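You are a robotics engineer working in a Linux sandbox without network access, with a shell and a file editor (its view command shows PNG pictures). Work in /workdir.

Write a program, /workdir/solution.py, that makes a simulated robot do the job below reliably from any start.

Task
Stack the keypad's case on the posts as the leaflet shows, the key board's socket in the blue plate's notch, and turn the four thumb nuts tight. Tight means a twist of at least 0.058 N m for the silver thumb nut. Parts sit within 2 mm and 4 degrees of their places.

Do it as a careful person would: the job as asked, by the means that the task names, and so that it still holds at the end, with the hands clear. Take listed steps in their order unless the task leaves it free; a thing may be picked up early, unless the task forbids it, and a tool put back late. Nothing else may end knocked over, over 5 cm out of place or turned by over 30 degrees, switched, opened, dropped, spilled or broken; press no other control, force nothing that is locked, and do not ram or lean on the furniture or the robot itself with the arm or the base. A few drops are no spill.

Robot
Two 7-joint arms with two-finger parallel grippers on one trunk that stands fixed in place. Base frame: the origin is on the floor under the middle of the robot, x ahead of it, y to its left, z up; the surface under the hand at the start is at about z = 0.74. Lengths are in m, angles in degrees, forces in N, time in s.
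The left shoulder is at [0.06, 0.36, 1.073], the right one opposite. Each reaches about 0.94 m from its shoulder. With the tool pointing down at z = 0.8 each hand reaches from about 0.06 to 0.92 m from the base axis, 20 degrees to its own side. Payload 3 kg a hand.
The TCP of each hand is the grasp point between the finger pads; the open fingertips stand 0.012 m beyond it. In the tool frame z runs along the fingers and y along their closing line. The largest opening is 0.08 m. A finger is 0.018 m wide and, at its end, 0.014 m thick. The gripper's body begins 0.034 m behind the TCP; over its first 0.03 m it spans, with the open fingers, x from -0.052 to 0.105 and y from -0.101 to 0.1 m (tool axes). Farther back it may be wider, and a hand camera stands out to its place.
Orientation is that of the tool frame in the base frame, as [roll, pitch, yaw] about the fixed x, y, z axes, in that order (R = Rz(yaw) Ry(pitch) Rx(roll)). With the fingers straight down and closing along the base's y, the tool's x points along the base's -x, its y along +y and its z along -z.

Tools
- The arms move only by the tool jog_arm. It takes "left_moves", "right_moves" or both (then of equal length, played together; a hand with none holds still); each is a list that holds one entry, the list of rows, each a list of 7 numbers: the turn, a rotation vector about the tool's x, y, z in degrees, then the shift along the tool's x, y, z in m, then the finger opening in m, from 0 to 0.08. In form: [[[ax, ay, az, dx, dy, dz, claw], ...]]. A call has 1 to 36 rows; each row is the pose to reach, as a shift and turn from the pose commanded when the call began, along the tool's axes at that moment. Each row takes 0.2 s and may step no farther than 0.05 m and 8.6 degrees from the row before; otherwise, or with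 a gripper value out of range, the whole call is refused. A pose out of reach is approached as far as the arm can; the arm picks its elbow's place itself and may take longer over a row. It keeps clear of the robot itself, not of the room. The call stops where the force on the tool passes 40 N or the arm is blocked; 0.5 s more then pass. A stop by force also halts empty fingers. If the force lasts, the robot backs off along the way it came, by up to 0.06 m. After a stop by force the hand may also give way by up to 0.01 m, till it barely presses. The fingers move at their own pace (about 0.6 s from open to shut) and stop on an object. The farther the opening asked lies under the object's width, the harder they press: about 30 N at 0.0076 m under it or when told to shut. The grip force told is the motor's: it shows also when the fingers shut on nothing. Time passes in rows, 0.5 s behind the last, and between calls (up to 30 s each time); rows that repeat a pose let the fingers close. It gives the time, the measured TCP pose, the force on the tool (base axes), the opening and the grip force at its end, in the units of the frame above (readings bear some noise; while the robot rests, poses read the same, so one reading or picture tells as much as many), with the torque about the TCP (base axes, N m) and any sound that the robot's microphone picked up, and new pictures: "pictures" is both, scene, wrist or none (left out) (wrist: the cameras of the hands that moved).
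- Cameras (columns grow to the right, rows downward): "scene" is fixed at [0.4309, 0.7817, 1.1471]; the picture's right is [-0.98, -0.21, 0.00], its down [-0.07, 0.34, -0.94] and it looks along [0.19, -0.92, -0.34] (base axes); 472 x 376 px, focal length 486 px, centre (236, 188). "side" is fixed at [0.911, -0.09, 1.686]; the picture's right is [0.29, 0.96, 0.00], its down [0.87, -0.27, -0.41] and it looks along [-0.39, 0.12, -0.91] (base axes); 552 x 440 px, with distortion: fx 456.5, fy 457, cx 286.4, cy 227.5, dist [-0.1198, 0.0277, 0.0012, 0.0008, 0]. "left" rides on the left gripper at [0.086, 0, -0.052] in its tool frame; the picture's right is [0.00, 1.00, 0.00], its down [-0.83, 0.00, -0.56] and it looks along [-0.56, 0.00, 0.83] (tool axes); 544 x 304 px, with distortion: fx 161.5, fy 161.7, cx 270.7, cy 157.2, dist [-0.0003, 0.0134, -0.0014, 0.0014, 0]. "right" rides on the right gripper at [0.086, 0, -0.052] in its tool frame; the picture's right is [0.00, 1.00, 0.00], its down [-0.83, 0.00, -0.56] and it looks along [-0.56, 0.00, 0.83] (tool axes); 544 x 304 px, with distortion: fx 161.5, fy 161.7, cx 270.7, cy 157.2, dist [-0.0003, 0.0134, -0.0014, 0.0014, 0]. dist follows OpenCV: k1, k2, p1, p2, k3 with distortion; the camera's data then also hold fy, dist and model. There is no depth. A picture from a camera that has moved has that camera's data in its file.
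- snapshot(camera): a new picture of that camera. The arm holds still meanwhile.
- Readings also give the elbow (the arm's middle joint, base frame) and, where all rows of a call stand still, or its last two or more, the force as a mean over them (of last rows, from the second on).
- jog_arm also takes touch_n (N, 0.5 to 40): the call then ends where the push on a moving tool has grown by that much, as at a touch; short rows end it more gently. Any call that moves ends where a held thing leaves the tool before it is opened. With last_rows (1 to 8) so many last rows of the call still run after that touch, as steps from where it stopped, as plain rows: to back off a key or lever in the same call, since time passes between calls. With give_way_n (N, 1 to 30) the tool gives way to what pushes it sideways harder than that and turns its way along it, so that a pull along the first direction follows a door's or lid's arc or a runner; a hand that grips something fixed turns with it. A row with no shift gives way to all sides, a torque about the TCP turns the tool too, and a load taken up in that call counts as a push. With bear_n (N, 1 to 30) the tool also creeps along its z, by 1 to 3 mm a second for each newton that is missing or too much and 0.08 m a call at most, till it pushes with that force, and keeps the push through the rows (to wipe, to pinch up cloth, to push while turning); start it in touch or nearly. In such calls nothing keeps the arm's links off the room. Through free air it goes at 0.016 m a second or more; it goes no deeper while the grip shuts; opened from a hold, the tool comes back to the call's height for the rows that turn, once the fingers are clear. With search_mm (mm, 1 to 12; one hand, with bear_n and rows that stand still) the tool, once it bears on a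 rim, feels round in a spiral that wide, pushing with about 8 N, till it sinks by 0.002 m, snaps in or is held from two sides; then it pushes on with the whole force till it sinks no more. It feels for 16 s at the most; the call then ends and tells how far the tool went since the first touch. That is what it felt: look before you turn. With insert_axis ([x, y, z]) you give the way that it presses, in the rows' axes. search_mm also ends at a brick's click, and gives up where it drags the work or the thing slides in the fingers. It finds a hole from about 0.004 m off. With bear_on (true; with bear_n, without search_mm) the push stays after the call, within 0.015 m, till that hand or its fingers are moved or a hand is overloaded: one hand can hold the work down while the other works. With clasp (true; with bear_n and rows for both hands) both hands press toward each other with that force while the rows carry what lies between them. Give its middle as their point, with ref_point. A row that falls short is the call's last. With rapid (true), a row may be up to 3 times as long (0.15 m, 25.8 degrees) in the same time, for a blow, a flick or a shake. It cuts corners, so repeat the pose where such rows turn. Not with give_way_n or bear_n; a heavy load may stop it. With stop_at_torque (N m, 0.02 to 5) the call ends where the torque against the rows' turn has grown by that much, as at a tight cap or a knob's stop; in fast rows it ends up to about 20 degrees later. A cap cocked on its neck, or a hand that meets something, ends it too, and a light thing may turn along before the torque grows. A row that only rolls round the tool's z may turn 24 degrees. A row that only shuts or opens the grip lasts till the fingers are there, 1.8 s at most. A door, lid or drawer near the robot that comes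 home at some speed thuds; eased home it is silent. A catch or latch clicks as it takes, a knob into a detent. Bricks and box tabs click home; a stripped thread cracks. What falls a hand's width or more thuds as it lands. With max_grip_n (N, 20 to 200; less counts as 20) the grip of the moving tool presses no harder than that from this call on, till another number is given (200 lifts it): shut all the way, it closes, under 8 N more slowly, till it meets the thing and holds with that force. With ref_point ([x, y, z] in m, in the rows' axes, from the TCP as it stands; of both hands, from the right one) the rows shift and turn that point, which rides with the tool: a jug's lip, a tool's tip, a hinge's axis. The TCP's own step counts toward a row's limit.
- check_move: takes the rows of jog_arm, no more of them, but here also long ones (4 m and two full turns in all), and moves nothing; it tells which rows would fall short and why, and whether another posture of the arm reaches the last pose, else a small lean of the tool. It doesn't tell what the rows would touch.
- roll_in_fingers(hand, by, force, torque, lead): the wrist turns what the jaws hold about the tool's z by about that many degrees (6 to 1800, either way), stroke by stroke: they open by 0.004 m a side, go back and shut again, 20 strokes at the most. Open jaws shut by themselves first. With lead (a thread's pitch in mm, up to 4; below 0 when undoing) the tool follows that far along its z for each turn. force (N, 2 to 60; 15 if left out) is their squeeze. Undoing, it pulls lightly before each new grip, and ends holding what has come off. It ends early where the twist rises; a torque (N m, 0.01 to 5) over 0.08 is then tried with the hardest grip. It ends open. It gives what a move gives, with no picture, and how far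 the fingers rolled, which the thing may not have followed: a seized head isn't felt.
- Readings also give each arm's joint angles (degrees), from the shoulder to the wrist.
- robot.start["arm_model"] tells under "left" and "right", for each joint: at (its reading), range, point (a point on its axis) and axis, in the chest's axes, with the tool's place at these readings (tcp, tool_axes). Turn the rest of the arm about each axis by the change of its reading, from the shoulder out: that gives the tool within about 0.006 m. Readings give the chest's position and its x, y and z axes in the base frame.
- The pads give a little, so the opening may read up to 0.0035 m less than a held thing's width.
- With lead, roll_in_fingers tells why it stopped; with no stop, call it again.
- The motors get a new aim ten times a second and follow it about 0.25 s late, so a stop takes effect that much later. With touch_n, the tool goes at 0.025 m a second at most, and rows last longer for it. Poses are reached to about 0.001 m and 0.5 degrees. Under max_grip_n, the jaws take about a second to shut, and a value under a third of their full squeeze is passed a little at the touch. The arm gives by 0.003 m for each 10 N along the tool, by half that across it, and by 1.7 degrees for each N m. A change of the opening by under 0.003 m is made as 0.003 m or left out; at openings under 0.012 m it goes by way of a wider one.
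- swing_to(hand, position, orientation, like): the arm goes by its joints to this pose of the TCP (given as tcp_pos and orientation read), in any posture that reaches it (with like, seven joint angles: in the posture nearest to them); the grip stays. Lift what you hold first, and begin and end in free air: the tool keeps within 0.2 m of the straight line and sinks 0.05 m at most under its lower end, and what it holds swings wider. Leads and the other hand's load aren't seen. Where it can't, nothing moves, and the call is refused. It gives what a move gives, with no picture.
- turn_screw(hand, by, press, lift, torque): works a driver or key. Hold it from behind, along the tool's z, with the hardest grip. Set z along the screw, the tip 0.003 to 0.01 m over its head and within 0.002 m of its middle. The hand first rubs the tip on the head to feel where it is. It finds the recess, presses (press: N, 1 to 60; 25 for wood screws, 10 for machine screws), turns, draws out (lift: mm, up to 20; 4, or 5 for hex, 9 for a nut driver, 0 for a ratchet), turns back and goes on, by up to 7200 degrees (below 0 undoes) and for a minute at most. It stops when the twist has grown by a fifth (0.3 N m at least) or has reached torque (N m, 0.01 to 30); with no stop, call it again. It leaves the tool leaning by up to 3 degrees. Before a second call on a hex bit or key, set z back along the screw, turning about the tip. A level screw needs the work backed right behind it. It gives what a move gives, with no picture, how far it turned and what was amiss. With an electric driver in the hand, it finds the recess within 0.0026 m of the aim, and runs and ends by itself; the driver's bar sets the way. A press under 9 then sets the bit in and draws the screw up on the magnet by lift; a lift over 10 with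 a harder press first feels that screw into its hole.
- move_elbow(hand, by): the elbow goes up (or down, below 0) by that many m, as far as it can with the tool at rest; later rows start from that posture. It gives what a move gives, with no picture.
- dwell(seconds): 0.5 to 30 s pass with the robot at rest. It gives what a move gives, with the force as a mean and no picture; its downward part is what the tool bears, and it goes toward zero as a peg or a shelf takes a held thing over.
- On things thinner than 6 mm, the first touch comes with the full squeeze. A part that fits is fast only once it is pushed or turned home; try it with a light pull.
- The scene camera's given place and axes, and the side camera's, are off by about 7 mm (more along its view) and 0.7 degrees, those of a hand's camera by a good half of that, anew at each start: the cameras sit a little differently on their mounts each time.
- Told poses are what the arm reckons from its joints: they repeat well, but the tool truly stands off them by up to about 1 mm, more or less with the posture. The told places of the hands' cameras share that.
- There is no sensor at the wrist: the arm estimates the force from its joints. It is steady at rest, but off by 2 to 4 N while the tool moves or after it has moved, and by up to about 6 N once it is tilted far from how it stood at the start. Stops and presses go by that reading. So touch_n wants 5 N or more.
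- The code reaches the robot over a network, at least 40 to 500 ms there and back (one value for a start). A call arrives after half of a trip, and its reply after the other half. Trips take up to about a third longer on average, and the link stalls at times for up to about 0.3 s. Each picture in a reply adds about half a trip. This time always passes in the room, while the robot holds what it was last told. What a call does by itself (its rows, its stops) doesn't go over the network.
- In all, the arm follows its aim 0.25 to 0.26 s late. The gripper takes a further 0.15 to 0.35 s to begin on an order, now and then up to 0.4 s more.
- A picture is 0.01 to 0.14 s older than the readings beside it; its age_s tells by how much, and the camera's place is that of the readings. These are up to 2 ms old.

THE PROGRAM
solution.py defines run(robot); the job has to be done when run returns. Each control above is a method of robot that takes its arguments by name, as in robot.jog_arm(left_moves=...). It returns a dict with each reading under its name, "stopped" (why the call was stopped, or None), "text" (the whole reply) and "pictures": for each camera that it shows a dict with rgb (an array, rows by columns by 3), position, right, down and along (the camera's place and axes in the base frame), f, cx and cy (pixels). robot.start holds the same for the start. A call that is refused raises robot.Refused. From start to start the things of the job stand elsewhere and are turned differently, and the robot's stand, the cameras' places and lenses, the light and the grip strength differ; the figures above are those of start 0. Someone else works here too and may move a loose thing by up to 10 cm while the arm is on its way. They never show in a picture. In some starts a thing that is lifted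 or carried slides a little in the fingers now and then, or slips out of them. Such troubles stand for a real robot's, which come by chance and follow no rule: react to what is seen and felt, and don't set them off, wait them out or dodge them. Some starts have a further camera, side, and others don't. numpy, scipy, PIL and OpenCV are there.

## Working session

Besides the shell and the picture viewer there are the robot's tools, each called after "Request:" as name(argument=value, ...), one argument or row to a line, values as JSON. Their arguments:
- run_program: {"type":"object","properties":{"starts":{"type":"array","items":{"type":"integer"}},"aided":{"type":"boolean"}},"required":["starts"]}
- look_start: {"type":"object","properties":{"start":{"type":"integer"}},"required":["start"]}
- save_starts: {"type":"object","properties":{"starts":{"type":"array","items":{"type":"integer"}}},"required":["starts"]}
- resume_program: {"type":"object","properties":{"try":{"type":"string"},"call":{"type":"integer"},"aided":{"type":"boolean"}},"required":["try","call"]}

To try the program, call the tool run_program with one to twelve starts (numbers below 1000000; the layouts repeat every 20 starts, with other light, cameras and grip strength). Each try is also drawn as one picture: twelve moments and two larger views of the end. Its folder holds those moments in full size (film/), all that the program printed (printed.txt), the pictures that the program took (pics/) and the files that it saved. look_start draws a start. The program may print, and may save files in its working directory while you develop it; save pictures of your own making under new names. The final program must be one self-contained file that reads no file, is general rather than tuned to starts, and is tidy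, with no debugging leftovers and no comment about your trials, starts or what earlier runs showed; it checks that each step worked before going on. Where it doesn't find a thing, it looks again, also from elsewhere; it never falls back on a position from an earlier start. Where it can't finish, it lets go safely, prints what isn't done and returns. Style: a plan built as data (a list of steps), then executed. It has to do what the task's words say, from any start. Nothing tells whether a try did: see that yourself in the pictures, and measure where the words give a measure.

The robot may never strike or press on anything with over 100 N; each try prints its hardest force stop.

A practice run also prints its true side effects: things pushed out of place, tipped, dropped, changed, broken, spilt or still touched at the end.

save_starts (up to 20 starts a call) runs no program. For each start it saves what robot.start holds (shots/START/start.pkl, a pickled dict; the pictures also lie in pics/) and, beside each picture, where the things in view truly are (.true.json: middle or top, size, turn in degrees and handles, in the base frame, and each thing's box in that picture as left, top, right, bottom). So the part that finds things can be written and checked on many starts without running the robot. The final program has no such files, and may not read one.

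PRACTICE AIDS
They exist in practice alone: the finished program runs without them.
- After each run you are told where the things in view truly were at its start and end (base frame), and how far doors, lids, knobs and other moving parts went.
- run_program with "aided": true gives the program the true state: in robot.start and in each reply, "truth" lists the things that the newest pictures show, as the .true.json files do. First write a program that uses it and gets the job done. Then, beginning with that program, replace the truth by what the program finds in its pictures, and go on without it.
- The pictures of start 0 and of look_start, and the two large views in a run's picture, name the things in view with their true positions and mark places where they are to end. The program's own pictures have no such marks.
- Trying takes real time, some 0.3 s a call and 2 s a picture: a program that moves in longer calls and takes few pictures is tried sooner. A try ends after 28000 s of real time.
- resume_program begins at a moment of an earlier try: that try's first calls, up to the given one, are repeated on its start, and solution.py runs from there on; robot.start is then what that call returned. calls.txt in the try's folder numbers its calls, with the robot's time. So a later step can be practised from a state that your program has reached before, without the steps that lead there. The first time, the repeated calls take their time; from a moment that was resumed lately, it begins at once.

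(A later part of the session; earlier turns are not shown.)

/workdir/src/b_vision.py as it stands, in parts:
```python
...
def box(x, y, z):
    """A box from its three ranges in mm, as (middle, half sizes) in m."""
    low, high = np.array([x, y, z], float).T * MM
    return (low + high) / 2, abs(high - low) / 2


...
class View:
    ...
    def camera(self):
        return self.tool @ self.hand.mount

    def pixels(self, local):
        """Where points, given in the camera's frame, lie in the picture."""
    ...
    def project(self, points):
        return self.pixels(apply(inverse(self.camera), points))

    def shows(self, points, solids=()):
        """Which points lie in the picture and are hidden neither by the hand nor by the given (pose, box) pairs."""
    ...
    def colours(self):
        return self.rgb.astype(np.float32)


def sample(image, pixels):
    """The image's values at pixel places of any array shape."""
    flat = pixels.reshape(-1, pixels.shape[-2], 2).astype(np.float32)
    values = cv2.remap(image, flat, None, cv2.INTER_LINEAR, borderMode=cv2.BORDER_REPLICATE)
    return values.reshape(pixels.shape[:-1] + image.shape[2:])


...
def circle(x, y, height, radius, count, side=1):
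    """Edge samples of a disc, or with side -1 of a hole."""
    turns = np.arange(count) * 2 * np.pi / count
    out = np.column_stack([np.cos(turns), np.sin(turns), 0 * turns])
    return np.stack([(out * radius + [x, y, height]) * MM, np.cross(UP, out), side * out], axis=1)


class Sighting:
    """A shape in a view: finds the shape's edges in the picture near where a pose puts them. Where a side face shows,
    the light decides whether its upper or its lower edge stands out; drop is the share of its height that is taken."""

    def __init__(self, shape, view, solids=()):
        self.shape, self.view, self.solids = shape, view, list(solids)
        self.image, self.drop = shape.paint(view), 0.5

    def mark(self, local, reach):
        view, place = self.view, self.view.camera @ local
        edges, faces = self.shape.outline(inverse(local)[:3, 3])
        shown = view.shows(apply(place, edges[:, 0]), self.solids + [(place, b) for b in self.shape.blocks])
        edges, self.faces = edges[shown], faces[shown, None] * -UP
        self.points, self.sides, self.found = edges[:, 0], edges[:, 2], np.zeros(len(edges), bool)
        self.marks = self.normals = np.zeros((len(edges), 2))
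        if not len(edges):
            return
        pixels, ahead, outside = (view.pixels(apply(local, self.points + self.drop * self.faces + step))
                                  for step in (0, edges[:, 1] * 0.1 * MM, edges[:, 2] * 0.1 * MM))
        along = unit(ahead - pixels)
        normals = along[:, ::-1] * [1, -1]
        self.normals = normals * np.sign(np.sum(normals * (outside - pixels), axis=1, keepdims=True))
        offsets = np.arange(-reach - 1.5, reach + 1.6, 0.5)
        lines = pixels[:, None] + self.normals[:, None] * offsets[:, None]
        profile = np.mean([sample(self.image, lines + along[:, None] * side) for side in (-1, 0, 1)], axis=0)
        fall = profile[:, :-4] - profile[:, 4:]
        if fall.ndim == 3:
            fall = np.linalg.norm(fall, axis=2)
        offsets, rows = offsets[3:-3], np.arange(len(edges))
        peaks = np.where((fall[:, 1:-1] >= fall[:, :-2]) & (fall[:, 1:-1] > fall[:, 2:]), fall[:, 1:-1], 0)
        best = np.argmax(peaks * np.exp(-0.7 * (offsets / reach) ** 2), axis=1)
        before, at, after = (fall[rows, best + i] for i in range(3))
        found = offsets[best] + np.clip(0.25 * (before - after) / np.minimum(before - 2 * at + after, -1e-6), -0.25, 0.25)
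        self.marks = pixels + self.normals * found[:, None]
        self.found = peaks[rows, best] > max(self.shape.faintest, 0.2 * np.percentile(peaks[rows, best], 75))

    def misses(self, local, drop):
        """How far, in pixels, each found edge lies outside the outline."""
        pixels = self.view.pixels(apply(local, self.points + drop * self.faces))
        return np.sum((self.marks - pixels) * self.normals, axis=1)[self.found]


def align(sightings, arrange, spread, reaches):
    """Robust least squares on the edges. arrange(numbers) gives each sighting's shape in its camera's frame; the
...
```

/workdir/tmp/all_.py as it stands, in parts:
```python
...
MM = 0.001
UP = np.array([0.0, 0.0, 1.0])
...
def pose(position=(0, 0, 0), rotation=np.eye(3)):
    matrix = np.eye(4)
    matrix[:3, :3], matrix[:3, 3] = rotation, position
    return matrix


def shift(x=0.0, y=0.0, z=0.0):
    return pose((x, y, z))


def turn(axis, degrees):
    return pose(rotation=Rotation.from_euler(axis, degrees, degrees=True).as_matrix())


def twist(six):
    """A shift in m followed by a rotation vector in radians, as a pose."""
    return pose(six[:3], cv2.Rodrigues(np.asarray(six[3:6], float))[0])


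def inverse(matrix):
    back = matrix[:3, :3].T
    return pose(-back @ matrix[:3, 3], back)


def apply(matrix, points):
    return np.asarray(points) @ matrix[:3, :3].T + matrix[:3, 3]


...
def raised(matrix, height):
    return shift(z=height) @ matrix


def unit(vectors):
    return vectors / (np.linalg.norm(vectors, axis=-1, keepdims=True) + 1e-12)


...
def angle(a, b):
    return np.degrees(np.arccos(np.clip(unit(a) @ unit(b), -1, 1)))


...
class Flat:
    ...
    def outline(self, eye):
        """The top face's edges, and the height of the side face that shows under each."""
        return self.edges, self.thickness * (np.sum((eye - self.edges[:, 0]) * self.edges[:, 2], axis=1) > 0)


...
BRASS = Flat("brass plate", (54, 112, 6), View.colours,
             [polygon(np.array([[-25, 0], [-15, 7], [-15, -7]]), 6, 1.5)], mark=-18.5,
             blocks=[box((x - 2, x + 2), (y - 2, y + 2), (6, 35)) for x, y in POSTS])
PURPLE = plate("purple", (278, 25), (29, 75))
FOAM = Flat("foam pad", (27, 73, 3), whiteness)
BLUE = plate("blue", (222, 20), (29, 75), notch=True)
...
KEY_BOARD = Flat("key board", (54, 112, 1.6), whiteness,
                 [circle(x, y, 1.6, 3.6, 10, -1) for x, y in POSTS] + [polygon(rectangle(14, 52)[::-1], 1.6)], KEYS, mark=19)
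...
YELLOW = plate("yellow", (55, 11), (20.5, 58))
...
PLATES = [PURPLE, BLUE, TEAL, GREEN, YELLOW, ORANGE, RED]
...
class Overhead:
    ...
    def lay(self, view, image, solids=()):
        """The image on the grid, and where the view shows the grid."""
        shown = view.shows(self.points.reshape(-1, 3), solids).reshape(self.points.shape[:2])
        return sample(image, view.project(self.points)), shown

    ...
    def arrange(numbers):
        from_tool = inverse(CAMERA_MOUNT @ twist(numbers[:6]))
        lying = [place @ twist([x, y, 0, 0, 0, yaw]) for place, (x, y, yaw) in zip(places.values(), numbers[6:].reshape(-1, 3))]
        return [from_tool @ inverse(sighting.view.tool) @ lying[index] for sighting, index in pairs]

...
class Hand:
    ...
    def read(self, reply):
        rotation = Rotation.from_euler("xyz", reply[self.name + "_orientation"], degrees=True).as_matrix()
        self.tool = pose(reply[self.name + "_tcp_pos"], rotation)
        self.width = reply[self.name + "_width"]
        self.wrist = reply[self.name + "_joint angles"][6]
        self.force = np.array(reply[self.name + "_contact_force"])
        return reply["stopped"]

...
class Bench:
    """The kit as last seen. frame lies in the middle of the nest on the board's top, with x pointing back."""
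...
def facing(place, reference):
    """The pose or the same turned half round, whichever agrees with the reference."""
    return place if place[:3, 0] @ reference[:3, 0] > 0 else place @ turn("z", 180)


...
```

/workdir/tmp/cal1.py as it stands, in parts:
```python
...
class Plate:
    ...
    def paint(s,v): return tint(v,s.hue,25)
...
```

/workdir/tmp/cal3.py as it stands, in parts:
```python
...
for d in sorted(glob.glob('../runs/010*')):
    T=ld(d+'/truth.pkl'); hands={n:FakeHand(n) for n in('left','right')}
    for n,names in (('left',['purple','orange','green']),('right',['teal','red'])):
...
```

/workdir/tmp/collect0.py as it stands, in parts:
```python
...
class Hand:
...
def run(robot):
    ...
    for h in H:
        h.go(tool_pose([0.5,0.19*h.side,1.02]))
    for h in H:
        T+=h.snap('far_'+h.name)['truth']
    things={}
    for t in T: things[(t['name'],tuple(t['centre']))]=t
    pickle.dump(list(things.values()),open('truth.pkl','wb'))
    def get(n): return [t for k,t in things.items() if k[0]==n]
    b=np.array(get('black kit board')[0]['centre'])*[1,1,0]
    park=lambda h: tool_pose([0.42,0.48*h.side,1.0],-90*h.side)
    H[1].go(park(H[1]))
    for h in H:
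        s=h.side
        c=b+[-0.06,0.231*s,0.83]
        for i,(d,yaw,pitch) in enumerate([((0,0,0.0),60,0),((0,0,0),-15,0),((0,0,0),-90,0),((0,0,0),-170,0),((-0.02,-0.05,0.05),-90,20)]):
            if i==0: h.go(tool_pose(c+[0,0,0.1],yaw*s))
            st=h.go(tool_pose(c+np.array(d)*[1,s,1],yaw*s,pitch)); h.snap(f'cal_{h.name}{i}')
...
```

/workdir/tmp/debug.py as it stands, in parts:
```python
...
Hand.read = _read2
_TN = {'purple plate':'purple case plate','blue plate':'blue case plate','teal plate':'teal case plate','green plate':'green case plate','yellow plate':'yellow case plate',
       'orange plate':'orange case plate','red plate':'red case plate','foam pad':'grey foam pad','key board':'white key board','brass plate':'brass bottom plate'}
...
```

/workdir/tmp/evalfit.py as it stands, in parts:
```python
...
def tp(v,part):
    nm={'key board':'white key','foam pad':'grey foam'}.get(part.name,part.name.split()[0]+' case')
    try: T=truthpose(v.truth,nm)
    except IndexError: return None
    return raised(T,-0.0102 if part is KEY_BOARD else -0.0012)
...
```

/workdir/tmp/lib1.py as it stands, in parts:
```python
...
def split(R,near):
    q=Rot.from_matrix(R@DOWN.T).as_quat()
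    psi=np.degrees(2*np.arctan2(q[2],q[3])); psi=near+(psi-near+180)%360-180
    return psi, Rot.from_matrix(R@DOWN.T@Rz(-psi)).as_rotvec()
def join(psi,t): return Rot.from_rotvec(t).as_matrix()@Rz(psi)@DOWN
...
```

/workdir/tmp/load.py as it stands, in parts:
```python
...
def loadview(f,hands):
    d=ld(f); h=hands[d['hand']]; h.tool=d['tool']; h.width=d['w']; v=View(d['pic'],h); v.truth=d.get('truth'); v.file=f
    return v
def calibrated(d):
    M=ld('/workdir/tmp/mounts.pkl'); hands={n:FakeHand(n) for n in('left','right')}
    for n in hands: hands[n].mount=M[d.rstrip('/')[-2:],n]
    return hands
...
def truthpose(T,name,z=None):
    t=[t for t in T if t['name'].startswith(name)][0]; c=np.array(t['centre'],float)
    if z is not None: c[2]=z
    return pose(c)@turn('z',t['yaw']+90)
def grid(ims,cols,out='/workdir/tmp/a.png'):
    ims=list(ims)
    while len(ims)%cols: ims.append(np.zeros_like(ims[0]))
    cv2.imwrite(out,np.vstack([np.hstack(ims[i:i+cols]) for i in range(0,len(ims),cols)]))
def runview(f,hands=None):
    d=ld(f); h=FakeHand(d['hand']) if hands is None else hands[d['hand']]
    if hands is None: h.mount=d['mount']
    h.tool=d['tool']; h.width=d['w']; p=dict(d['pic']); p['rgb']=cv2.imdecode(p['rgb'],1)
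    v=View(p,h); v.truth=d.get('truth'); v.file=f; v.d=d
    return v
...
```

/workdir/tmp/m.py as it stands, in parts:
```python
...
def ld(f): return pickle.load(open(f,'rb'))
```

```bash
cd /workdir/tmp && cat > t1.py <<'E'
from load import *
ims=[]
for run,n,part,name in (('015_start23',109,YELLOW,'yellow case'),('015_start23',70,BLUE,'blue case'),('015_start26',29,PURPLE,'purple case')):
    v=runview(f'../runs/{run}/v{n:03d}.pkl'); T=facing(raised(truthpose(v.truth,name),-.0012),v.tool@v.d['held'])
    S=Sighting(part,v); L=inverse(v.camera)@T
    nums,sup,sh=align([S],lambda six:[L@twist(six)],np.r_[.002,.002,.001,.035,.035,.035],(6,4,2,2))
    print(nums*1000,sup,S.drop, T[:3,3])
    sc=5
    for img in (v.rgb[...,::-1],np.repeat(np.clip(S.image*255/S.image.max(),0,255).astype(np.uint8)[...,None],3,2)):
        im=cv2.resize(np.ascontiguousarray(img),None,fx=sc,fy=sc,interpolation=cv2.INTER_CUBIC)
        for d,c in((0,(0,255,0)),(1,(255,128,0))):
            for u in v.pixels(apply(L,S.points+d*S.faces)): cv2.circle(im,tuple(np.round((u+.5)*sc-.5).astype(int).tolist()),1,c,-1)
        for u in S.marks[S.found]: cv2.circle(im,tuple(np.round((u+.5)*sc-.5).astype(int).tolist()),2,(0,0,255),-1)
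        c=(S.marks.max(0)+S.marks.min(0))/2*sc; c=c.astype(int)
        ims.append(im[max(0,c[1]-300):max(0,c[1]-300)+600,c[0]-400:c[0]+400][::-1,::-1])
ims=[cv2.copyMakeBorder(np.ascontiguousarray(i),0,600-i.shape[0],0,0,0) for i in ims]
grid(ims,2)
E
python3 t1.py
```

```text
[ 0.61  3.16  0.19  2.12 -3.08 -3.09] 0.6861606528641531 0.5390771157113331 [0.72 0.1  0.79]
[-0.35 -2.22  0.32  2.1   5.3   0.95] 0.7989267152143574 0.37389767748294217 [0.72 0.1  0.79]
[-0.01  1.8   0.07 -1.12  1.18  0.41] 0.8211830082275426 0.339008810274258 [ 0.57 -0.    0.79]
```

View /workdir/tmp/a.png

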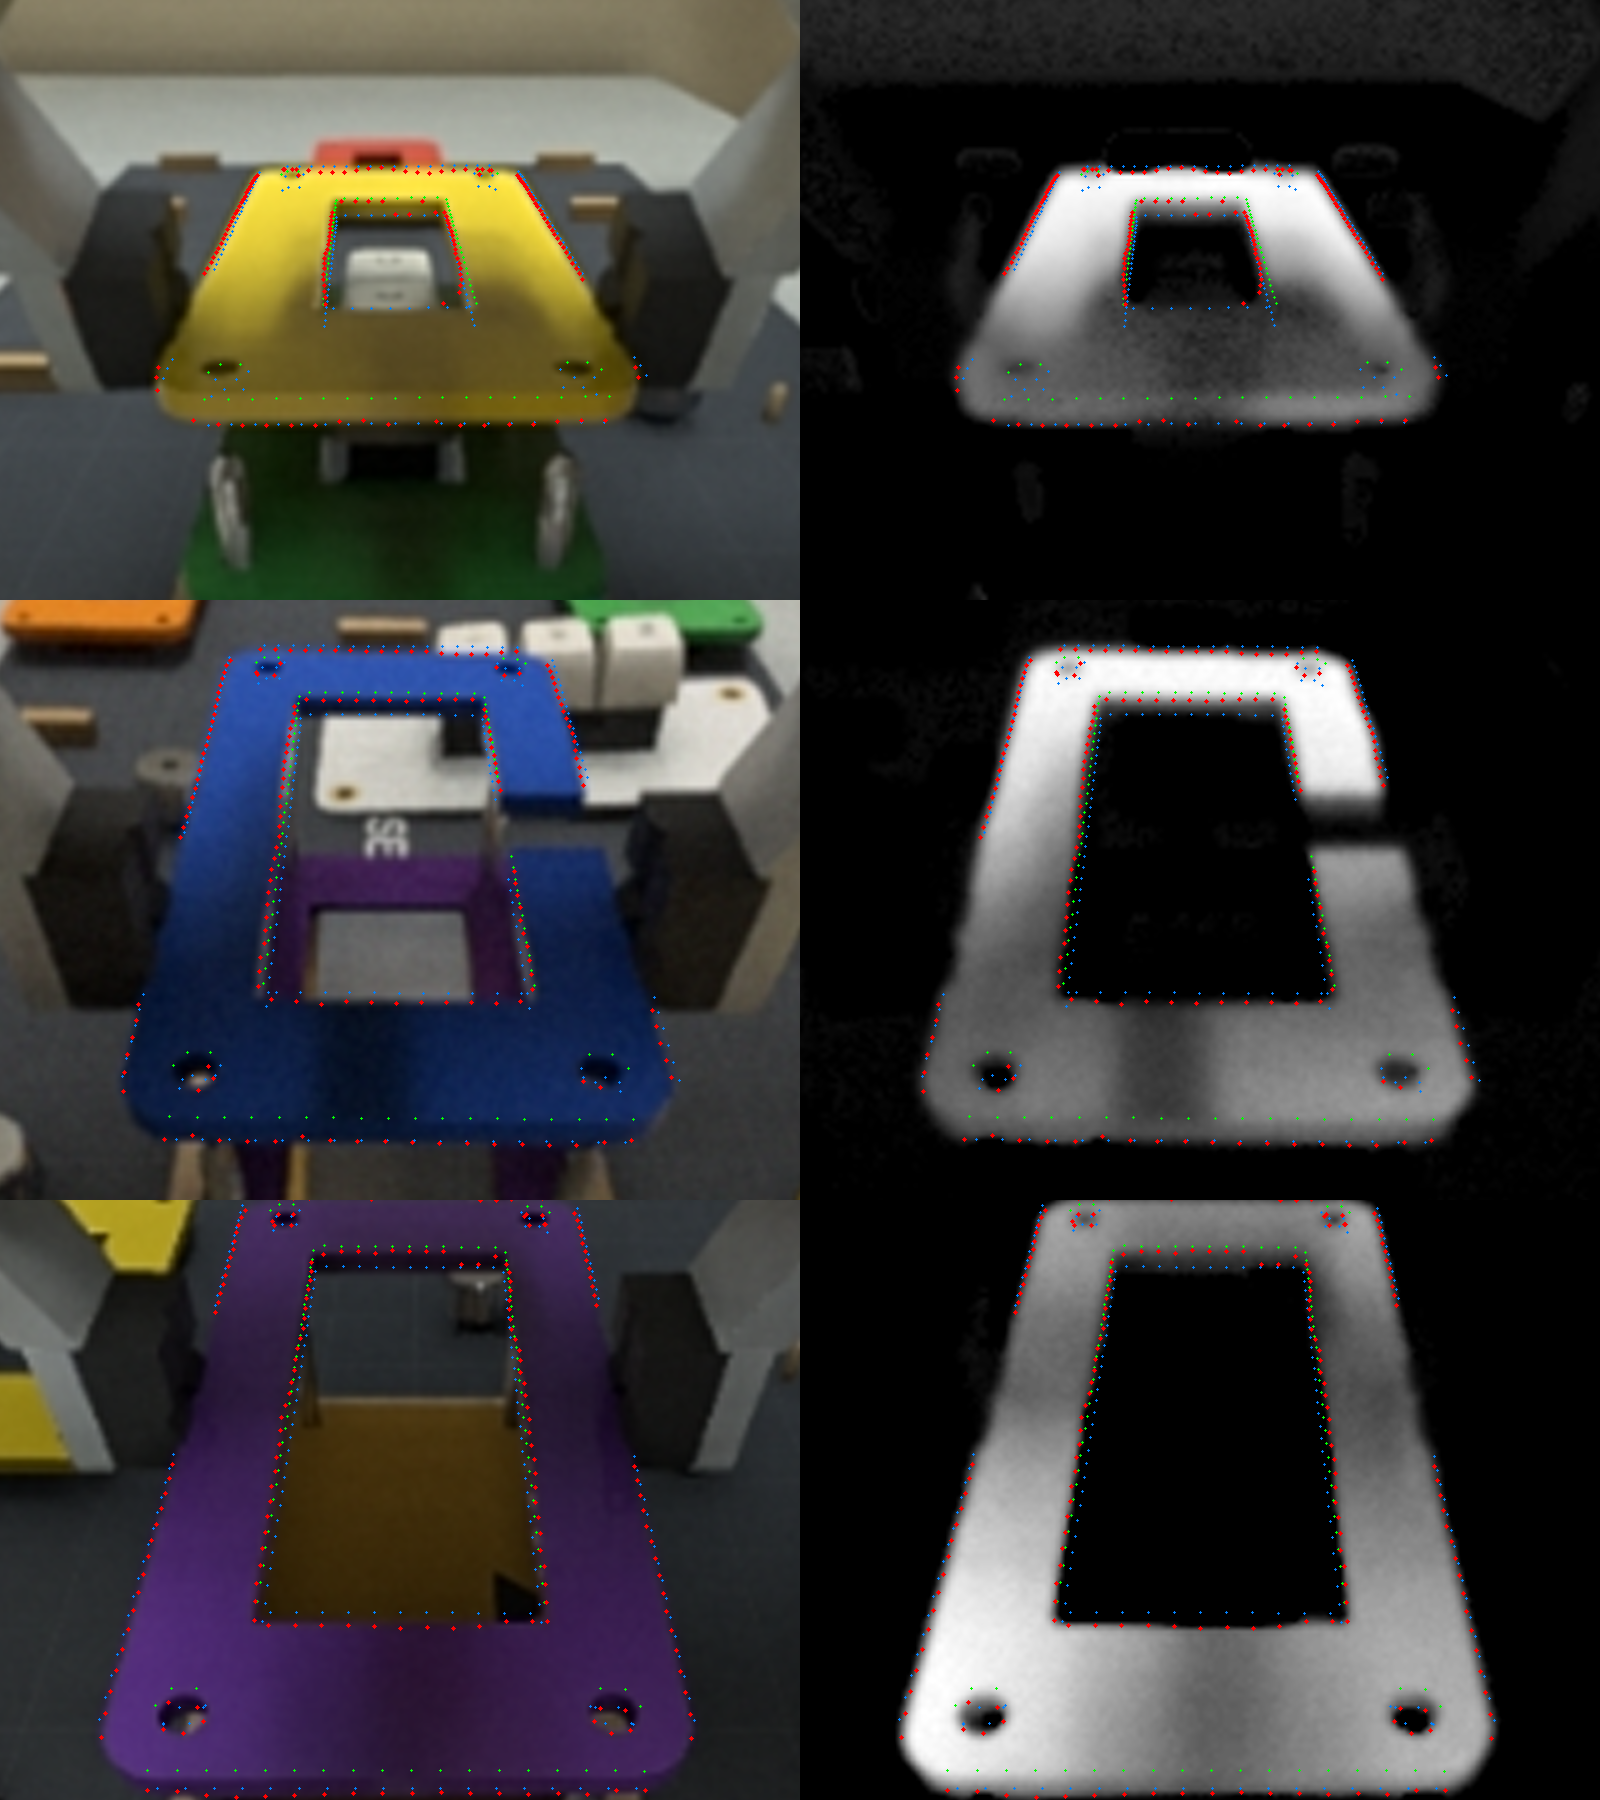

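```bash
cd /workdir && python3 - <<'E'
s=open('src/b_vision.py').read()
a=s.index('class Sighting')
s=s[:a]+'''class Sighting:
    """A shape in a view: finds the shape's edges in the picture near where a pose puts them. Where a side face shows,
    the light decides whether its upper or its lower edge stands out, so an edge may lie anywhere on that face."""

    def __init__(self, shape, view, solids=()):
        self.shape, self.view, self.solids = shape, view, list(solids)
        self.image = shape.paint(view)

    def mark(self, local, reach):
        view, place = self.view, self.view.camera @ local
        edges, faces = self.shape.outline(inverse(local)[:3, 3])
        shown = view.shows(apply(place, edges[:, 0]), self.solids + [(place, b) for b in self.shape.blocks])
        edges, half_down = edges[shown], faces[shown, None] * -UP / 2
        self.points, self.sides, self.found = edges[:, 0] + half_down, edges[:, 2], np.zeros(len(edges), bool)
        self.marks, self.normals, self.slack = np.zeros((len(edges), 2)), np.zeros((len(edges), 2)), np.zeros(len(edges))
        if not len(edges):
            return
        pixels, ahead, outside, lower = (view.pixels(apply(local, self.points + step))
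                                         for step in (0, edges[:, 1] * 0.1 * MM, edges[:, 2] * 0.1 * MM, half_down))
        along = unit(ahead - pixels)
        normals = along[:, ::-1] * [1, -1]
        self.normals = normals * np.sign(np.sum(normals * (outside - pixels), axis=1, keepdims=True))
        self.slack = abs(np.sum((lower - pixels) * normals, axis=1))
        span = reach + min(np.ceil(self.slack.max()), 6) + 1.5
        offsets = np.arange(-span, span + 0.1, 0.5)
        lines = pixels[:, None] + self.normals[:, None] * offsets[:, None]
        profile = np.mean([sample(self.image, lines + along[:, None] * side) for side in (-1, 0, 1)], axis=0)
        fall = profile[:, :-4] - profile[:, 4:]
        if fall.ndim == 3:
            fall = np.linalg.norm(fall, axis=2)
        offsets, rows = offsets[3:-3], np.arange(len(edges))
        beyond = np.maximum(abs(offsets) - self.slack[:, None], 0) / reach
        peaks = np.where((fall[:, 1:-1] >= fall[:, :-2]) & (fall[:, 1:-1] > fall[:, 2:]) & (beyond <= 1), fall[:, 1:-1], 0)
        best = np.argmax(peaks * np.exp(-0.7 * beyond ** 2), axis=1)
        before, at, after = (fall[rows, best + i] for i in range(3))
        found = offsets[best] + np.clip(0.25 * (before - after) / np.minimum(before - 2 * at + after, -1e-6), -0.25, 0.25)
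        self.marks = pixels + self.normals * found[:, None]
        self.found = peaks[rows, best] > max(self.shape.faintest, 0.2 * np.percentile(peaks[rows, best], 75))

    def misses(self, local, glow):
        """How far, in pixels, each found edge lies outside the outline."""
        outside = np.sum((self.marks - self.view.pixels(apply(local, self.points))) * self.normals, axis=1) - glow
        return (outside - SLACK * np.clip(outside, -self.slack, self.slack))[self.found]


SLACK = 0.85
def align(sightings, arrange, spread, reaches):
    """Robust least squares on the edges. arrange(numbers) gives each sighting's shape in its camera's frame; the
    numbers start at zero and are expected within spread. One more number is the glow that makes bright faces look too
    large. Tells the numbers, the share of the outline that is borne out both across and along, and how much shows."""
    spread = np.r_[spread, 0.3]
    numbers = np.zeros(len(spread))

    def residuals(trial):
        values = trial * spread
        return np.concatenate([s.misses(local, values[-1]) for s, local in zip(sightings, arrange(values[:-1]))])

    for reach in reaches:
        for sighting, local in zip(sightings, arrange((numbers * spread)[:-1])):
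            sighting.mark(local, reach)
        errors = residuals(numbers)
        slopes = np.column_stack([(residuals(numbers + step) - errors) / 0.01 for step in np.eye(len(numbers)) * 0.01])
        change, scale = np.zeros(len(numbers)), max(0.5, reach / 4)
        for _ in range(4):
            weights = 1 / (1 + ((errors + slopes @ change) / scale) ** 2) / (2 * scale) ** 2
            normal = slopes.T @ (slopes * weights[:, None]) + np.eye(len(numbers))
            change = -np.linalg.solve(normal, slopes.T @ (weights * errors) + numbers)
        numbers = numbers + change
    sides = np.concatenate([s.sides[:, :2] for s in sightings]) ** 2
    agreed = sides[np.concatenate([s.found for s in sightings])][abs(residuals(numbers)) < 0.8]
    return (numbers * spread)[:-1], np.sqrt(np.prod(agreed.sum(axis=0) / (sides.sum(axis=0) + 0.1))), len(sides)
'''
open('src/b_vision.py','w').write(s)
E
cd tmp && python3 evalfit.py 015_start23 015_start26 015_start39 015_start30
```

```text
015_start23 left [ 1.49  2.37 -3.53] [-0.21  0.12 -0.02]
015_start23 right [ 2.43 -0.36  5.54] [-0.17 -0.02 -0.23]
015_start26 left [-2.79 -3.84 -5.07] [-0.33 -0.23 -0.04]
015_start26 right [ 2.2  -2.15  3.66] [-0.6   0.08 -0.33]
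015_start39 left [0.91 5.3  5.4 ] [-0.59 -0.11  0.01]
015_start39 right [-0.3   0.57 -3.26] [-0.32  0.43 -0.07]
015_start30 left [-1.08 -0.13 -7.93] [ 0.48 -0.13 -0.16]
015_start30 right [-1.46  1.53  2.51] [ 0.28  0.09 -0.03]
('015_start23', 'purple plate', 'left') 2 [ 0.32  0.76 -0.02  0.93]
('015_start23', 'blue plate', 'right') 8 [-0.13 -1.3  -0.09  0.91]
('015_start23', 'key board', 'left') 2 [ 0.16 -0.15 -0.28  0.76]
('015_start23', 'teal plate', 'left') 2 [ 0.13  0.6  -0.61  0.88]
('015_start23', 'green plate', 'left') 2 [ 0.16  0.93 -0.23  0.93]
('015_start23', 'yellow plate', 'left') 18 [ 0.41  1.28 -0.27  0.73]
('015_start23', 'orange plate', 'left') 6 [ 0.29  0.34 -0.46  0.95]
('015_start23', 'red plate', 'right') 2 [-0.01 -0.54 -0.23  0.89]
('015_start26', 'purple plate', 'left') 2 [-0.14  1.52 -0.03  0.92]
('015_start26', 'blue plate', 'right') 4 [-0.02 -0.94 -0.    0.89]
('015_start26', 'key board', 'left') 2 [ 0.4  -0.12 -0.4   0.73]
('015_start26', 'teal plate', 'right') 8 [ 0.13 -0.81  0.21  0.9 ]
('015_start26', 'green plate', 'left') 2 [ 0.24  0.52 -0.28  0.88]
('015_start26', 'yellow plate', 'right') 2 [ 0.05 -0.79 -0.28  0.79]
('015_start26', 'orange plate', 'left') 2 [ 0.25  0.56 -0.67  0.96]
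('015_start26', 'red plate', 'right') 2 [ 0.03 -0.7  -0.11  0.91]
('015_start39', 'purple plate', 'left') 2 [-0.96 -0.76  0.6   0.86]
('015_start39', 'blue plate', 'right') 2 [ 1.15  0.12 -1.03  0.94]
('015_start39', 'key board', 'left') 2 [-1.84 -0.49  0.17  0.63]
('015_start39', 'teal plate', 'right') 4 [ 0.83 -0.95 -1.64  0.92]
('015_start39', 'green plate', 'left') 2 [-1.18 -0.32  0.1   0.8 ]
('015_start39', 'yellow plate', 'right') 4 [ 1.12  0.33 -1.86  0.82]
('015_start39', 'orange plate', 'left') 2 [-1.18 -0.95 -0.36  0.95]
('015_start39', 'red plate', 'right') 2 [ 1.1  -0.14 -1.18  0.96]
('015_start30', 'purple plate', 'left') 2 [0.12 0.7  0.22 0.89]
('015_start30', 'blue plate', 'right') 2 [-0.41 -0.18 -0.06  0.96]
rms [0.69 0.75 0.65 0.88] max [1.84 1.52 1.86 0.96] min sup 0.6281069043616202
```

```bash
cd /workdir/tmp && ls ../runs/010_start29 | tr '\n' ' '; cat > t2.py <<'E'
from load import *
ims=[]
for s in (21,23,24,25,28,29,30,32,34,37,38,39):
    d=f'../runs/010_start{s}'; hands=calibrated(d); T=ld(d+'/truth.pkl')
    T=T if isinstance(T,list) else list(T.values())
    row=[]
    for f in sorted(glob.glob(d+'/nut*_*.pkl')):
        v=loadview(f,hands); ns=[t for t in v.truth if 'nut' in t['name']]
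        tgt=apply(v.tool,(0,0,.07)); t=min(ns,key=lambda t:np.linalg.norm((t['centre']-tgt)[:2]))
        u=np.round(v.project(np.array(t['centre']))).astype(int)
        im=cv2.copyMakeBorder(v.rgb[...,::-1],30,30,30,30,0)[u[1]+8:u[1]+52,u[0]+8:u[0]+52][::-1,::-1]
        im=cv2.resize(im,(176,176),interpolation=cv2.INTER_CUBIC); cv2.putText(im,f"{s} t{t.get('tilt')} z{t['centre'][2]:.3f}",(2,12),0,.4,(0,255,0))
        row.append(im)
    ims+=(row+[np.zeros_like(row[0])]*8)[:8]
grid(ims[:48],8); grid(ims[48:],8,'b.png')
print(t)
E
python3 t2.py
```

```text
cal_left0.pkl cal_left1.pkl cal_left2.pkl cal_left3.pkl cal_left4.pkl cal_right0.pkl cal_right1.pkl cal_right2.pkl cal_right3.pkl cal_right4.pkl calls.txt far_left.pkl far_right.pkl film film.png foam.pkl key0.pkl key1.pkl mid_left0.pkl mid_left1.pkl mid_right0.pkl mid_right1.pkl nut0_0.pkl nut0_1.pkl nut1_0.pkl nut1_1.pkl nut2_0.pkl nut2_1.pkl nut3_0.pkl nut3_1.pkl pics printed.txt solution.py stack_left.pkl stack_right.pkl touch_left.pkl touch_right.pkl truth.pkl {'name': 'silver thumb nut', 'centre': [0.564, -0.096, 0.756], 'size': [0.016, 0.016, 0.013], 'yaw': -132.0, 'tilt': 0, 'foot_top_z': [0.75, 0.763]}
```

View /workdir/tmp/a.png

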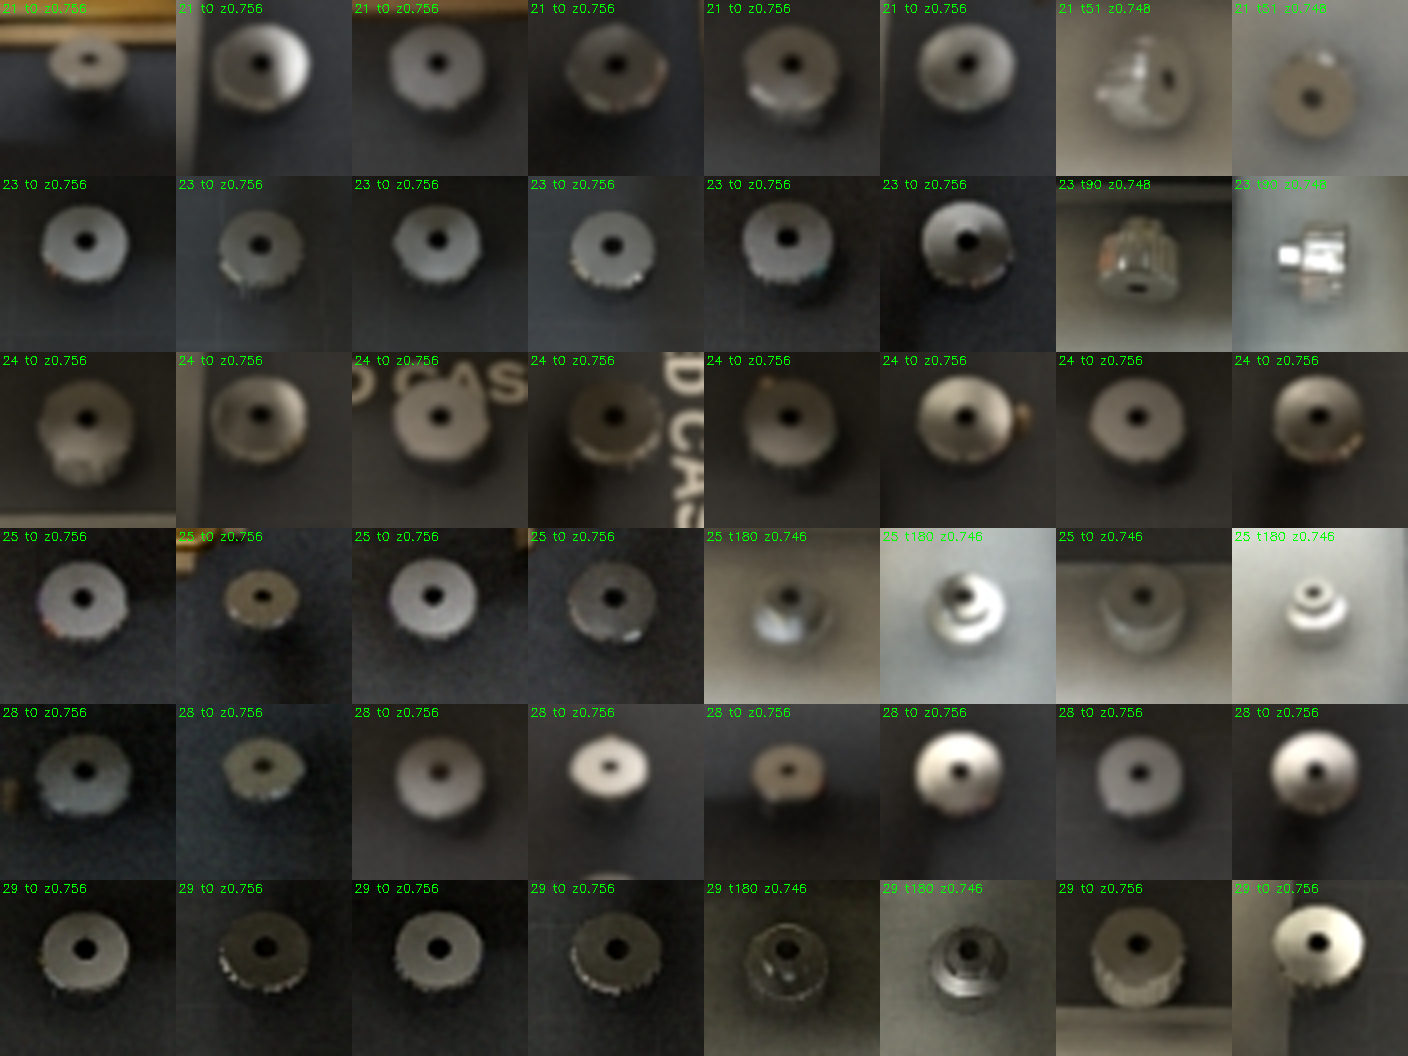

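View /workdir/tmp/b.png

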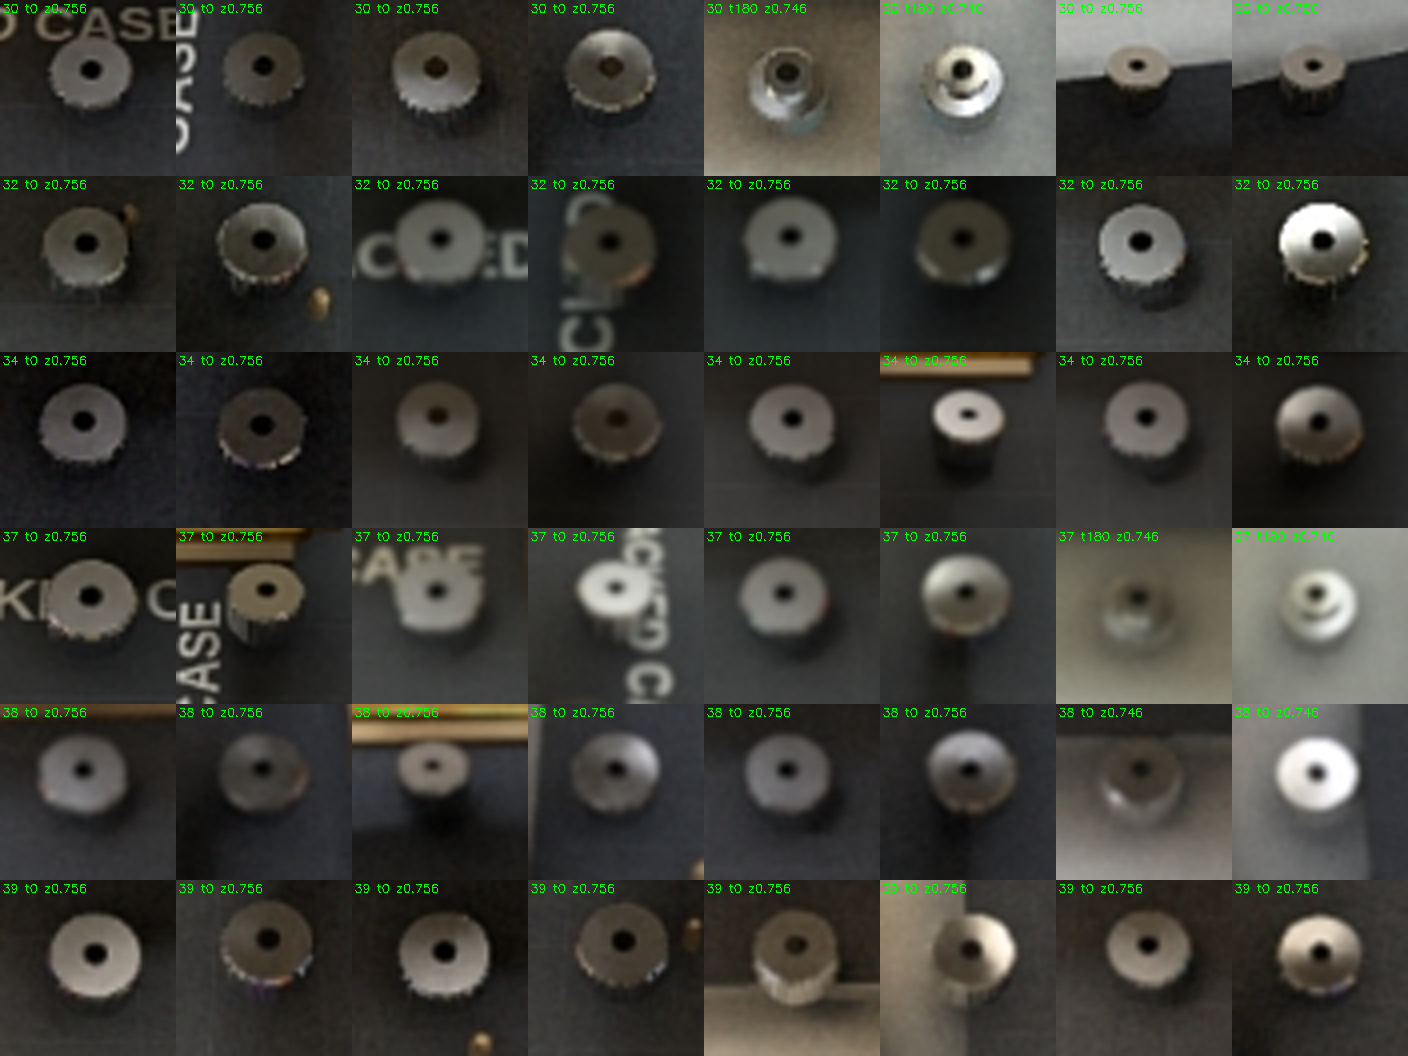

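```bash
cd /workdir && cat > src/d_nuts.py <<'E'


# ---------------------------------------------------------------- the thumb nuts

class Nut:
    """A thumb nut. Its frame lies in the middle of its head, with z pointing away from the collar."""

    name = "thumb nut"
    RADIUS, COLLAR, BORE = 8 * MM, 4.5 * MM, 2 * MM
    TOP, FOOT = 4.3 * MM, -8.7 * MM
    TILTS = (0, 51, 90, 180)        # it can rest on its collar, leaning, on its side and on its head
    boxes = [box((-7, 7), (-7, 7), (-4.3, 4.3)), box((-4, 4), (-4, 4), (-8.7, -4.3))]

    @classmethod
    def resting(cls, tilt, azimuth):
        """The pose of a nut that rests on a floor at the origin, its top leaning toward the azimuth."""
        up, out = np.cos(np.radians(tilt)), np.sin(np.radians(tilt))
        height = max(cls.TOP * abs(up) + cls.RADIUS * out, -cls.FOOT * up + cls.COLLAR * out)
        return shift(z=height) @ turn("z", azimuth) @ turn("y", tilt)

    @classmethod
    def outline(cls, eye):
        """The places and directions of the rims and flanks that show from the eye."""
        rims = [circle(0, 0, z / MM, radius / MM, count)[:, :2] for z, radius, count in
                ((cls.TOP, cls.RADIUS, 24), (-cls.TOP, cls.RADIUS, 16), (cls.FOOT, cls.COLLAR, 14))]
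        across = unit(np.cross(UP, eye))
        flanks = [[side * radius * across + z * UP, UP] for side in (1, -1) for radius, z in
                  [(cls.RADIUS, z) for z in np.array([-3, -1, 1, 3]) * MM] + [(cls.COLLAR, z) for z in (-5.5 * MM, -7.5 * MM)]]
        edges = np.concatenate(rims + [flanks] * bool(np.hypot(*unit(eye)[:2]) > 0.4))
        way = edges[:, None, 0] + unit(eye) * np.array([0.5, 1.5, 3, 5, 8, 12])[:, None] * MM
        bound = np.where(way[..., 2] > -cls.TOP, cls.RADIUS, cls.COLLAR) * (way[..., 2] < cls.TOP) * (way[..., 2] > cls.FOOT)
        return edges[np.all(np.hypot(way[..., 0], way[..., 1]) > bound - 0.03 * MM, axis=1)]


def grain(image):
    """For each pixel, how plainly an edge runs there, with twice the edge's angle, as two channels."""
    slopes = np.array(np.gradient(cv2.GaussianBlur(image, (0, 0), 0.7), axis=(0, 1)))
    rows, columns = np.sum(slopes ** 2, axis=-1)
    strength = rows + columns
    return np.dstack([columns - rows, 2 * np.sum(slopes[0] * slopes[1], axis=-1)]) / (
        0.5 * strength + 0.8 * cv2.GaussianBlur(strength, (0, 0), 2) + GRAINC)[..., None]

GRAINC=6
class NutSight:
    """Rates poses of a nut against one view."""

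    def __init__(self, view, solids=()):
        self.view, self.solids = view, list(solids)
        self.grain, self.grey = grain(view.colours()), view.colours().mean(axis=2)

    def rate(self, place, offsets):
        """For the pose moved by each offset: how well edges run along its outline, and how dark its bore is."""
        view = self.view
        eye = apply(inverse(place), view.camera[:3, 3])
        edges = Nut.outline(eye)
        edges = edges[view.shows(apply(place, edges[:, 0]), self.solids)]
        if len(edges) < 15:
            return np.zeros(len(offsets)), 0
        pixels, ahead = (view.project(apply(place, edges[:, 0] + step)) for step in (0, edges[:, 1] * 0.1 * MM))
        moves = (view.project(place[:3, 3] + offsets) - view.project(place[:3, 3]))[:, None]
        x, y = unit(ahead - pixels).T
        score = np.sum(sample(self.grain, pixels + moves) * np.column_stack([y * y - x * x, -2 * x * y]), axis=(1, 2)) / np.sqrt(45 * len(edges))
        end = (Nut.TOP if eye[2] > 0 else Nut.FOOT) / MM
        facing = abs(unit(eye)[2])
        if facing > 0.3:
            inner, outer = (sample(self.grey, view.project(apply(place, circle(0, 0, end, radius, 8)[:, 0])) + moves) for radius in (0.7, 3.6))
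            outer = np.sort(outer, axis=1)[:, :4].mean(axis=1)
            score += BOREW * facing * (np.clip(1.6 * (1 - inner.mean(axis=1) / (outer + 1)), -0.2, 1) - 0.3)
        return score, 1
BOREW=0.4

def rate_nut(sights, place, reach, step):
    """The best score of the pose when it is moved about on its floor, and that pose."""
    steps = np.arange(-reach, reach + step / 2, step)
    offsets = np.array([(x, y, 0) for x in steps for y in steps])
    scores, counts = zip(*(sight.rate(place, offsets) for sight in sights))
    score = np.sum(scores, axis=0) / (sum(counts) + 0.7)
    return score.max(), pose(offsets[score.argmax()]) @ place


def nut_near(sights, spot, reach=9 * MM):
    """The likeliest resting pose of a nut near a spot on its floor, with its score."""
    sights = [sight for sight in sights if sight.view.shows(spot[None] + 8 * MM * UP, sight.solids)[0]]
    if not sights:
        return 0.0, pose(spot)
    rated = [(*rate_nut(sights, pose(spot) @ Nut.resting(tilt, azimuth), reach, 1 * MM), tilt, azimuth)
             for tilt in Nut.TILTS for azimuth in (range(0, 360, 20) if tilt % 180 else [0])]
    refined = []
    for _, place, tilt, azimuth in sorted(rated, key=lambda entry: -entry[0])[:3]:
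        for turned, lifted in product((0, -5, 5, -10, 10) if tilt % 180 else [0], (0, -0.7 * MM, 0.7 * MM)):
            start = pose([*place[:2, 3], spot[2] + lifted]) @ Nut.resting(tilt, azimuth + turned)
            refined.append(rate_nut(sights, start, 1.5 * MM, 0.25 * MM))
    return max(refined, key=lambda entry: entry[0])


def round_spots(views, grid, allowed, solids, count):
    """The grid's points round which the views have most edges in a ring of a nut's size, best first."""
    radius = int(11 * MM / grid.step)
    rows, columns = np.mgrid[-radius:radius + 1, -radius:radius + 1] * grid.step
    squared = rows ** 2 + columns ** 2 + 1e-12
    ring = np.exp(-0.5 * ((np.sqrt(squared) - Nut.RADIUS) / (1.8 * MM)) ** 2)
    kernels = [(k * ring / squared / ring.sum()).astype(np.float32) for k in (columns ** 2 - rows ** 2, 2 * rows * columns)]
    total, weight = 0.0, 0.7
    for view in views:
        image, shown = grid.lay(view, view.colours(), solids)
        near = np.clip((0.2 / np.linalg.norm(grid.points - view.camera[:3, 3], axis=-1)) ** 3, 0, 1) * shown
        field = grain(image) * cv2.erode(shown.astype(np.float32), np.ones((3, 3)))[..., None]
        total = total + near * sum(cv2.filter2D(np.ascontiguousarray(field[..., i]), -1, kernels[i]) for i in (0, 1))
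        weight = weight + near
    score = (total / weight * allowed(grid.points)).astype(np.float32)
    return [(score[cell], grid.points[cell]) for cell in grid.peaks(score, 11 * MM, count)]
E
cat > tmp/evalnut.py <<'E'
from load import *
import time
def true_bench(T):
    c=[t for t in T if t['name'].startswith('black kit')][0]['centre']
    b=Bench(pose((c[0],c[1],.75)))
    for p in PLATES+[KEY_BOARD,FOAM]:
        nm={'key board':'white key','foam pad':'grey foam'}.get(p.name,p.name.split()[0]+' case')
        try: b.places[p]=raised(truthpose(T,nm),-0.0102 if p is KEY_BOARD else -0.0012)
        except IndexError: pass
    b.places[BRASS]=b.frame
    return b
def uniq(vs):
    N=[]
    for v in vs:
        for t in v.truth or []:
            if 'nut' in t['name'] and all(np.linalg.norm(np.subtract(t['centre'],n['centre']))>.004 for n in N): N.append(t)
    return N
if __name__=='__main__':
  for s in (21,23,24,25,28,29,30,32,34,37,38,39):
    d=f'../runs/010_start{s}'; hands=calibrated(d)
    out=[]
    for j in range(4):
        vs=[loadview(f,hands) for f in sorted(glob.glob(d+f'/nut{j}_*.pkl'))]
        ns=uniq(vs); tgt=apply(vs[0].tool,(0,0,.07)); t=min(ns,key=lambda t:np.linalg.norm((t['centre']-tgt)[:2]))
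        sights=[NutSight(v) for v in vs]
        spot=np.r_[np.array(t['centre'][:2])+[.003,-.002],.75 if t['centre'][2]>.752 else .74]
        sc,P=nut_near(sights,spot)
        c=apply(P,(0,0,-.0022))
        by={tl:max(rate_nut(sights,pose(spot)@Nut.resting(tl,a),.009,.001)[0] for a in (range(0,360,20) if tl%180 else [0])) for tl in Nut.TILTS}
        out.append(f"t{t['tilt']}->{angle(P[:3,2],UP):.0f} {sc:.2f} {np.array(list(by.values()))} e{(c-t['centre'])[:2]*1000}")
    print(s,' | '.join(out))
E
cd tmp && time python3 evalnut.py
```

```text
21 t0->0 0.56 [0.53 0.4  0.18 0.31] e[0. 0.] | t0->0 0.69 [0.7  0.52 0.24 0.42] e[0.25 0.  ] | t0->0 0.77 [0.75 0.45 0.24 0.39] e[-0.25  0.  ] | t51->51 0.44 [0.35 0.38 0.19 0.36] e[0.58 0.61]
23 t0->0 0.77 [0.72 0.51 0.22 0.4 ] e[0.5 0.5] | t0->0 0.77 [0.73 0.52 0.23 0.45] e[0.5  0.25] | t0->0 0.71 [0.69 0.47 0.22 0.36] e[0.5  0.25] | t90->90 0.32 [0.18 0.23 0.3  0.18] e[1.2 0.5]
24 t0->0 0.78 [0.74 0.44 0.27 0.38] e[-0.25  0.25] | t0->0 0.58 [0.58 0.35 0.18 0.37] e[0.25 0.  ] | t0->0 0.74 [0.72 0.49 0.23 0.36] e[0. 0.] | t0->0 0.70 [0.68 0.51 0.23 0.33] e[0.25 0.5 ]
25 t0->0 0.74 [0.68 0.5  0.24 0.43] e[0.   0.75] | t0->0 0.76 [0.75 0.52 0.25 0.46] e[0.25 0.75] | t180->180 0.51 [0.33 0.28 0.19 0.47] e[-0.25  0.  ] | t0->0 0.60 [0.59 0.37 0.23 0.45] e[ 0.   -0.25]
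28 t0->0 0.76 [0.73 0.47 0.23 0.4 ] e[-0.5  0. ] | t0->0 0.71 [0.68 0.44 0.23 0.36] e[-0.25  0.  ] | t0->0 0.64 [0.61 0.44 0.25 0.31] e[-0.75  0.  ] | t0->0 0.72 [0.69 0.53 0.22 0.33] e[-0.5  0. ]
29 t0->0 0.73 [0.66 0.43 0.22 0.43] e[-0.25  0.  ] | t0->0 0.75 [0.69 0.47 0.21 0.43] e[0. 0.] | t180->180 0.58 [0.41 0.33 0.18 0.53] e[-0.75  0.5 ] | t0->0 0.72 [0.68 0.43 0.23 0.38] e[0. 1.]
30 t0->0 0.70 [0.66 0.45 0.2  0.39] e[-0.25 -0.25] | t0->0 0.75 [0.7  0.45 0.22 0.36] e[-0.25  0.25] | t180->180 0.55 [0.4  0.34 0.19 0.54] e[-1.    0.25] | t0->0 0.48 [0.48 0.32 0.35 0.24] e[-0.5  1. ]
32 t0->0 0.72 [0.64 0.49 0.22 0.39] e[-0.25  0.5 ] | t0->0 0.57 [0.54 0.42 0.22 0.37] e[ 1.   -0.25] | t0->0 0.72 [0.67 0.51 0.22 0.44] e[ 0.5 -0.5] | t0->0 0.73 [0.67 0.47 0.21 0.37] e[0.5  0.25]
34 t0->0 0.77 [0.75 0.49 0.27 0.41] e[0.   0.75] | t0->0 0.73 [0.67 0.48 0.22 0.4 ] e[ 0.25 -0.5 ] | t0->0 0.73 [0.7  0.48 0.24 0.33] e[-0.25 -0.5 ] | t0->0 0.73 [0.71 0.5  0.22 0.38] e[ 0.25 -0.25]
37 t0->0 0.57 [0.53 0.36 0.2  0.34] e[-0.25 -0.5 ] | t0->0 0.56 [0.54 0.39 0.22 0.36] e[0.75 0.5 ] | t0->0 0.70 [0.67 0.54 0.22 0.33] e[0.5  0.75] | t180->180 0.53 [0.38 0.34 0.22 0.5 ] e[-0.25  0.25]
38 t0->0 0.75 [0.7  0.48 0.23 0.41] e[0.25 0.5 ] | t0->0 0.61 [0.58 0.4  0.23 0.26] e[-0.25  0.25] | t0->0 0.72 [0.7  0.52 0.24 0.33] e[0.75 0.25] | t0->0 0.60 [0.59 0.45 0.21 0.41] e[0.25 0.  ]
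39 t0->0 0.74 [0.73 0.5  0.22 0.41] e[-0.5  -1.25] | t0->0 0.73 [0.76 0.49 0.24 0.37] e[-1.25 -1.  ] | t0->0 0.68 [0.65 0.41 0.26 0.38] e[ 1.   -0.75] | t0->0 0.75 [0.69 0.5  0.25 0.33] e[ 0.5  -1.25]
real	0m18.025s
user	0m17.584s
sys	0m0.171s
```

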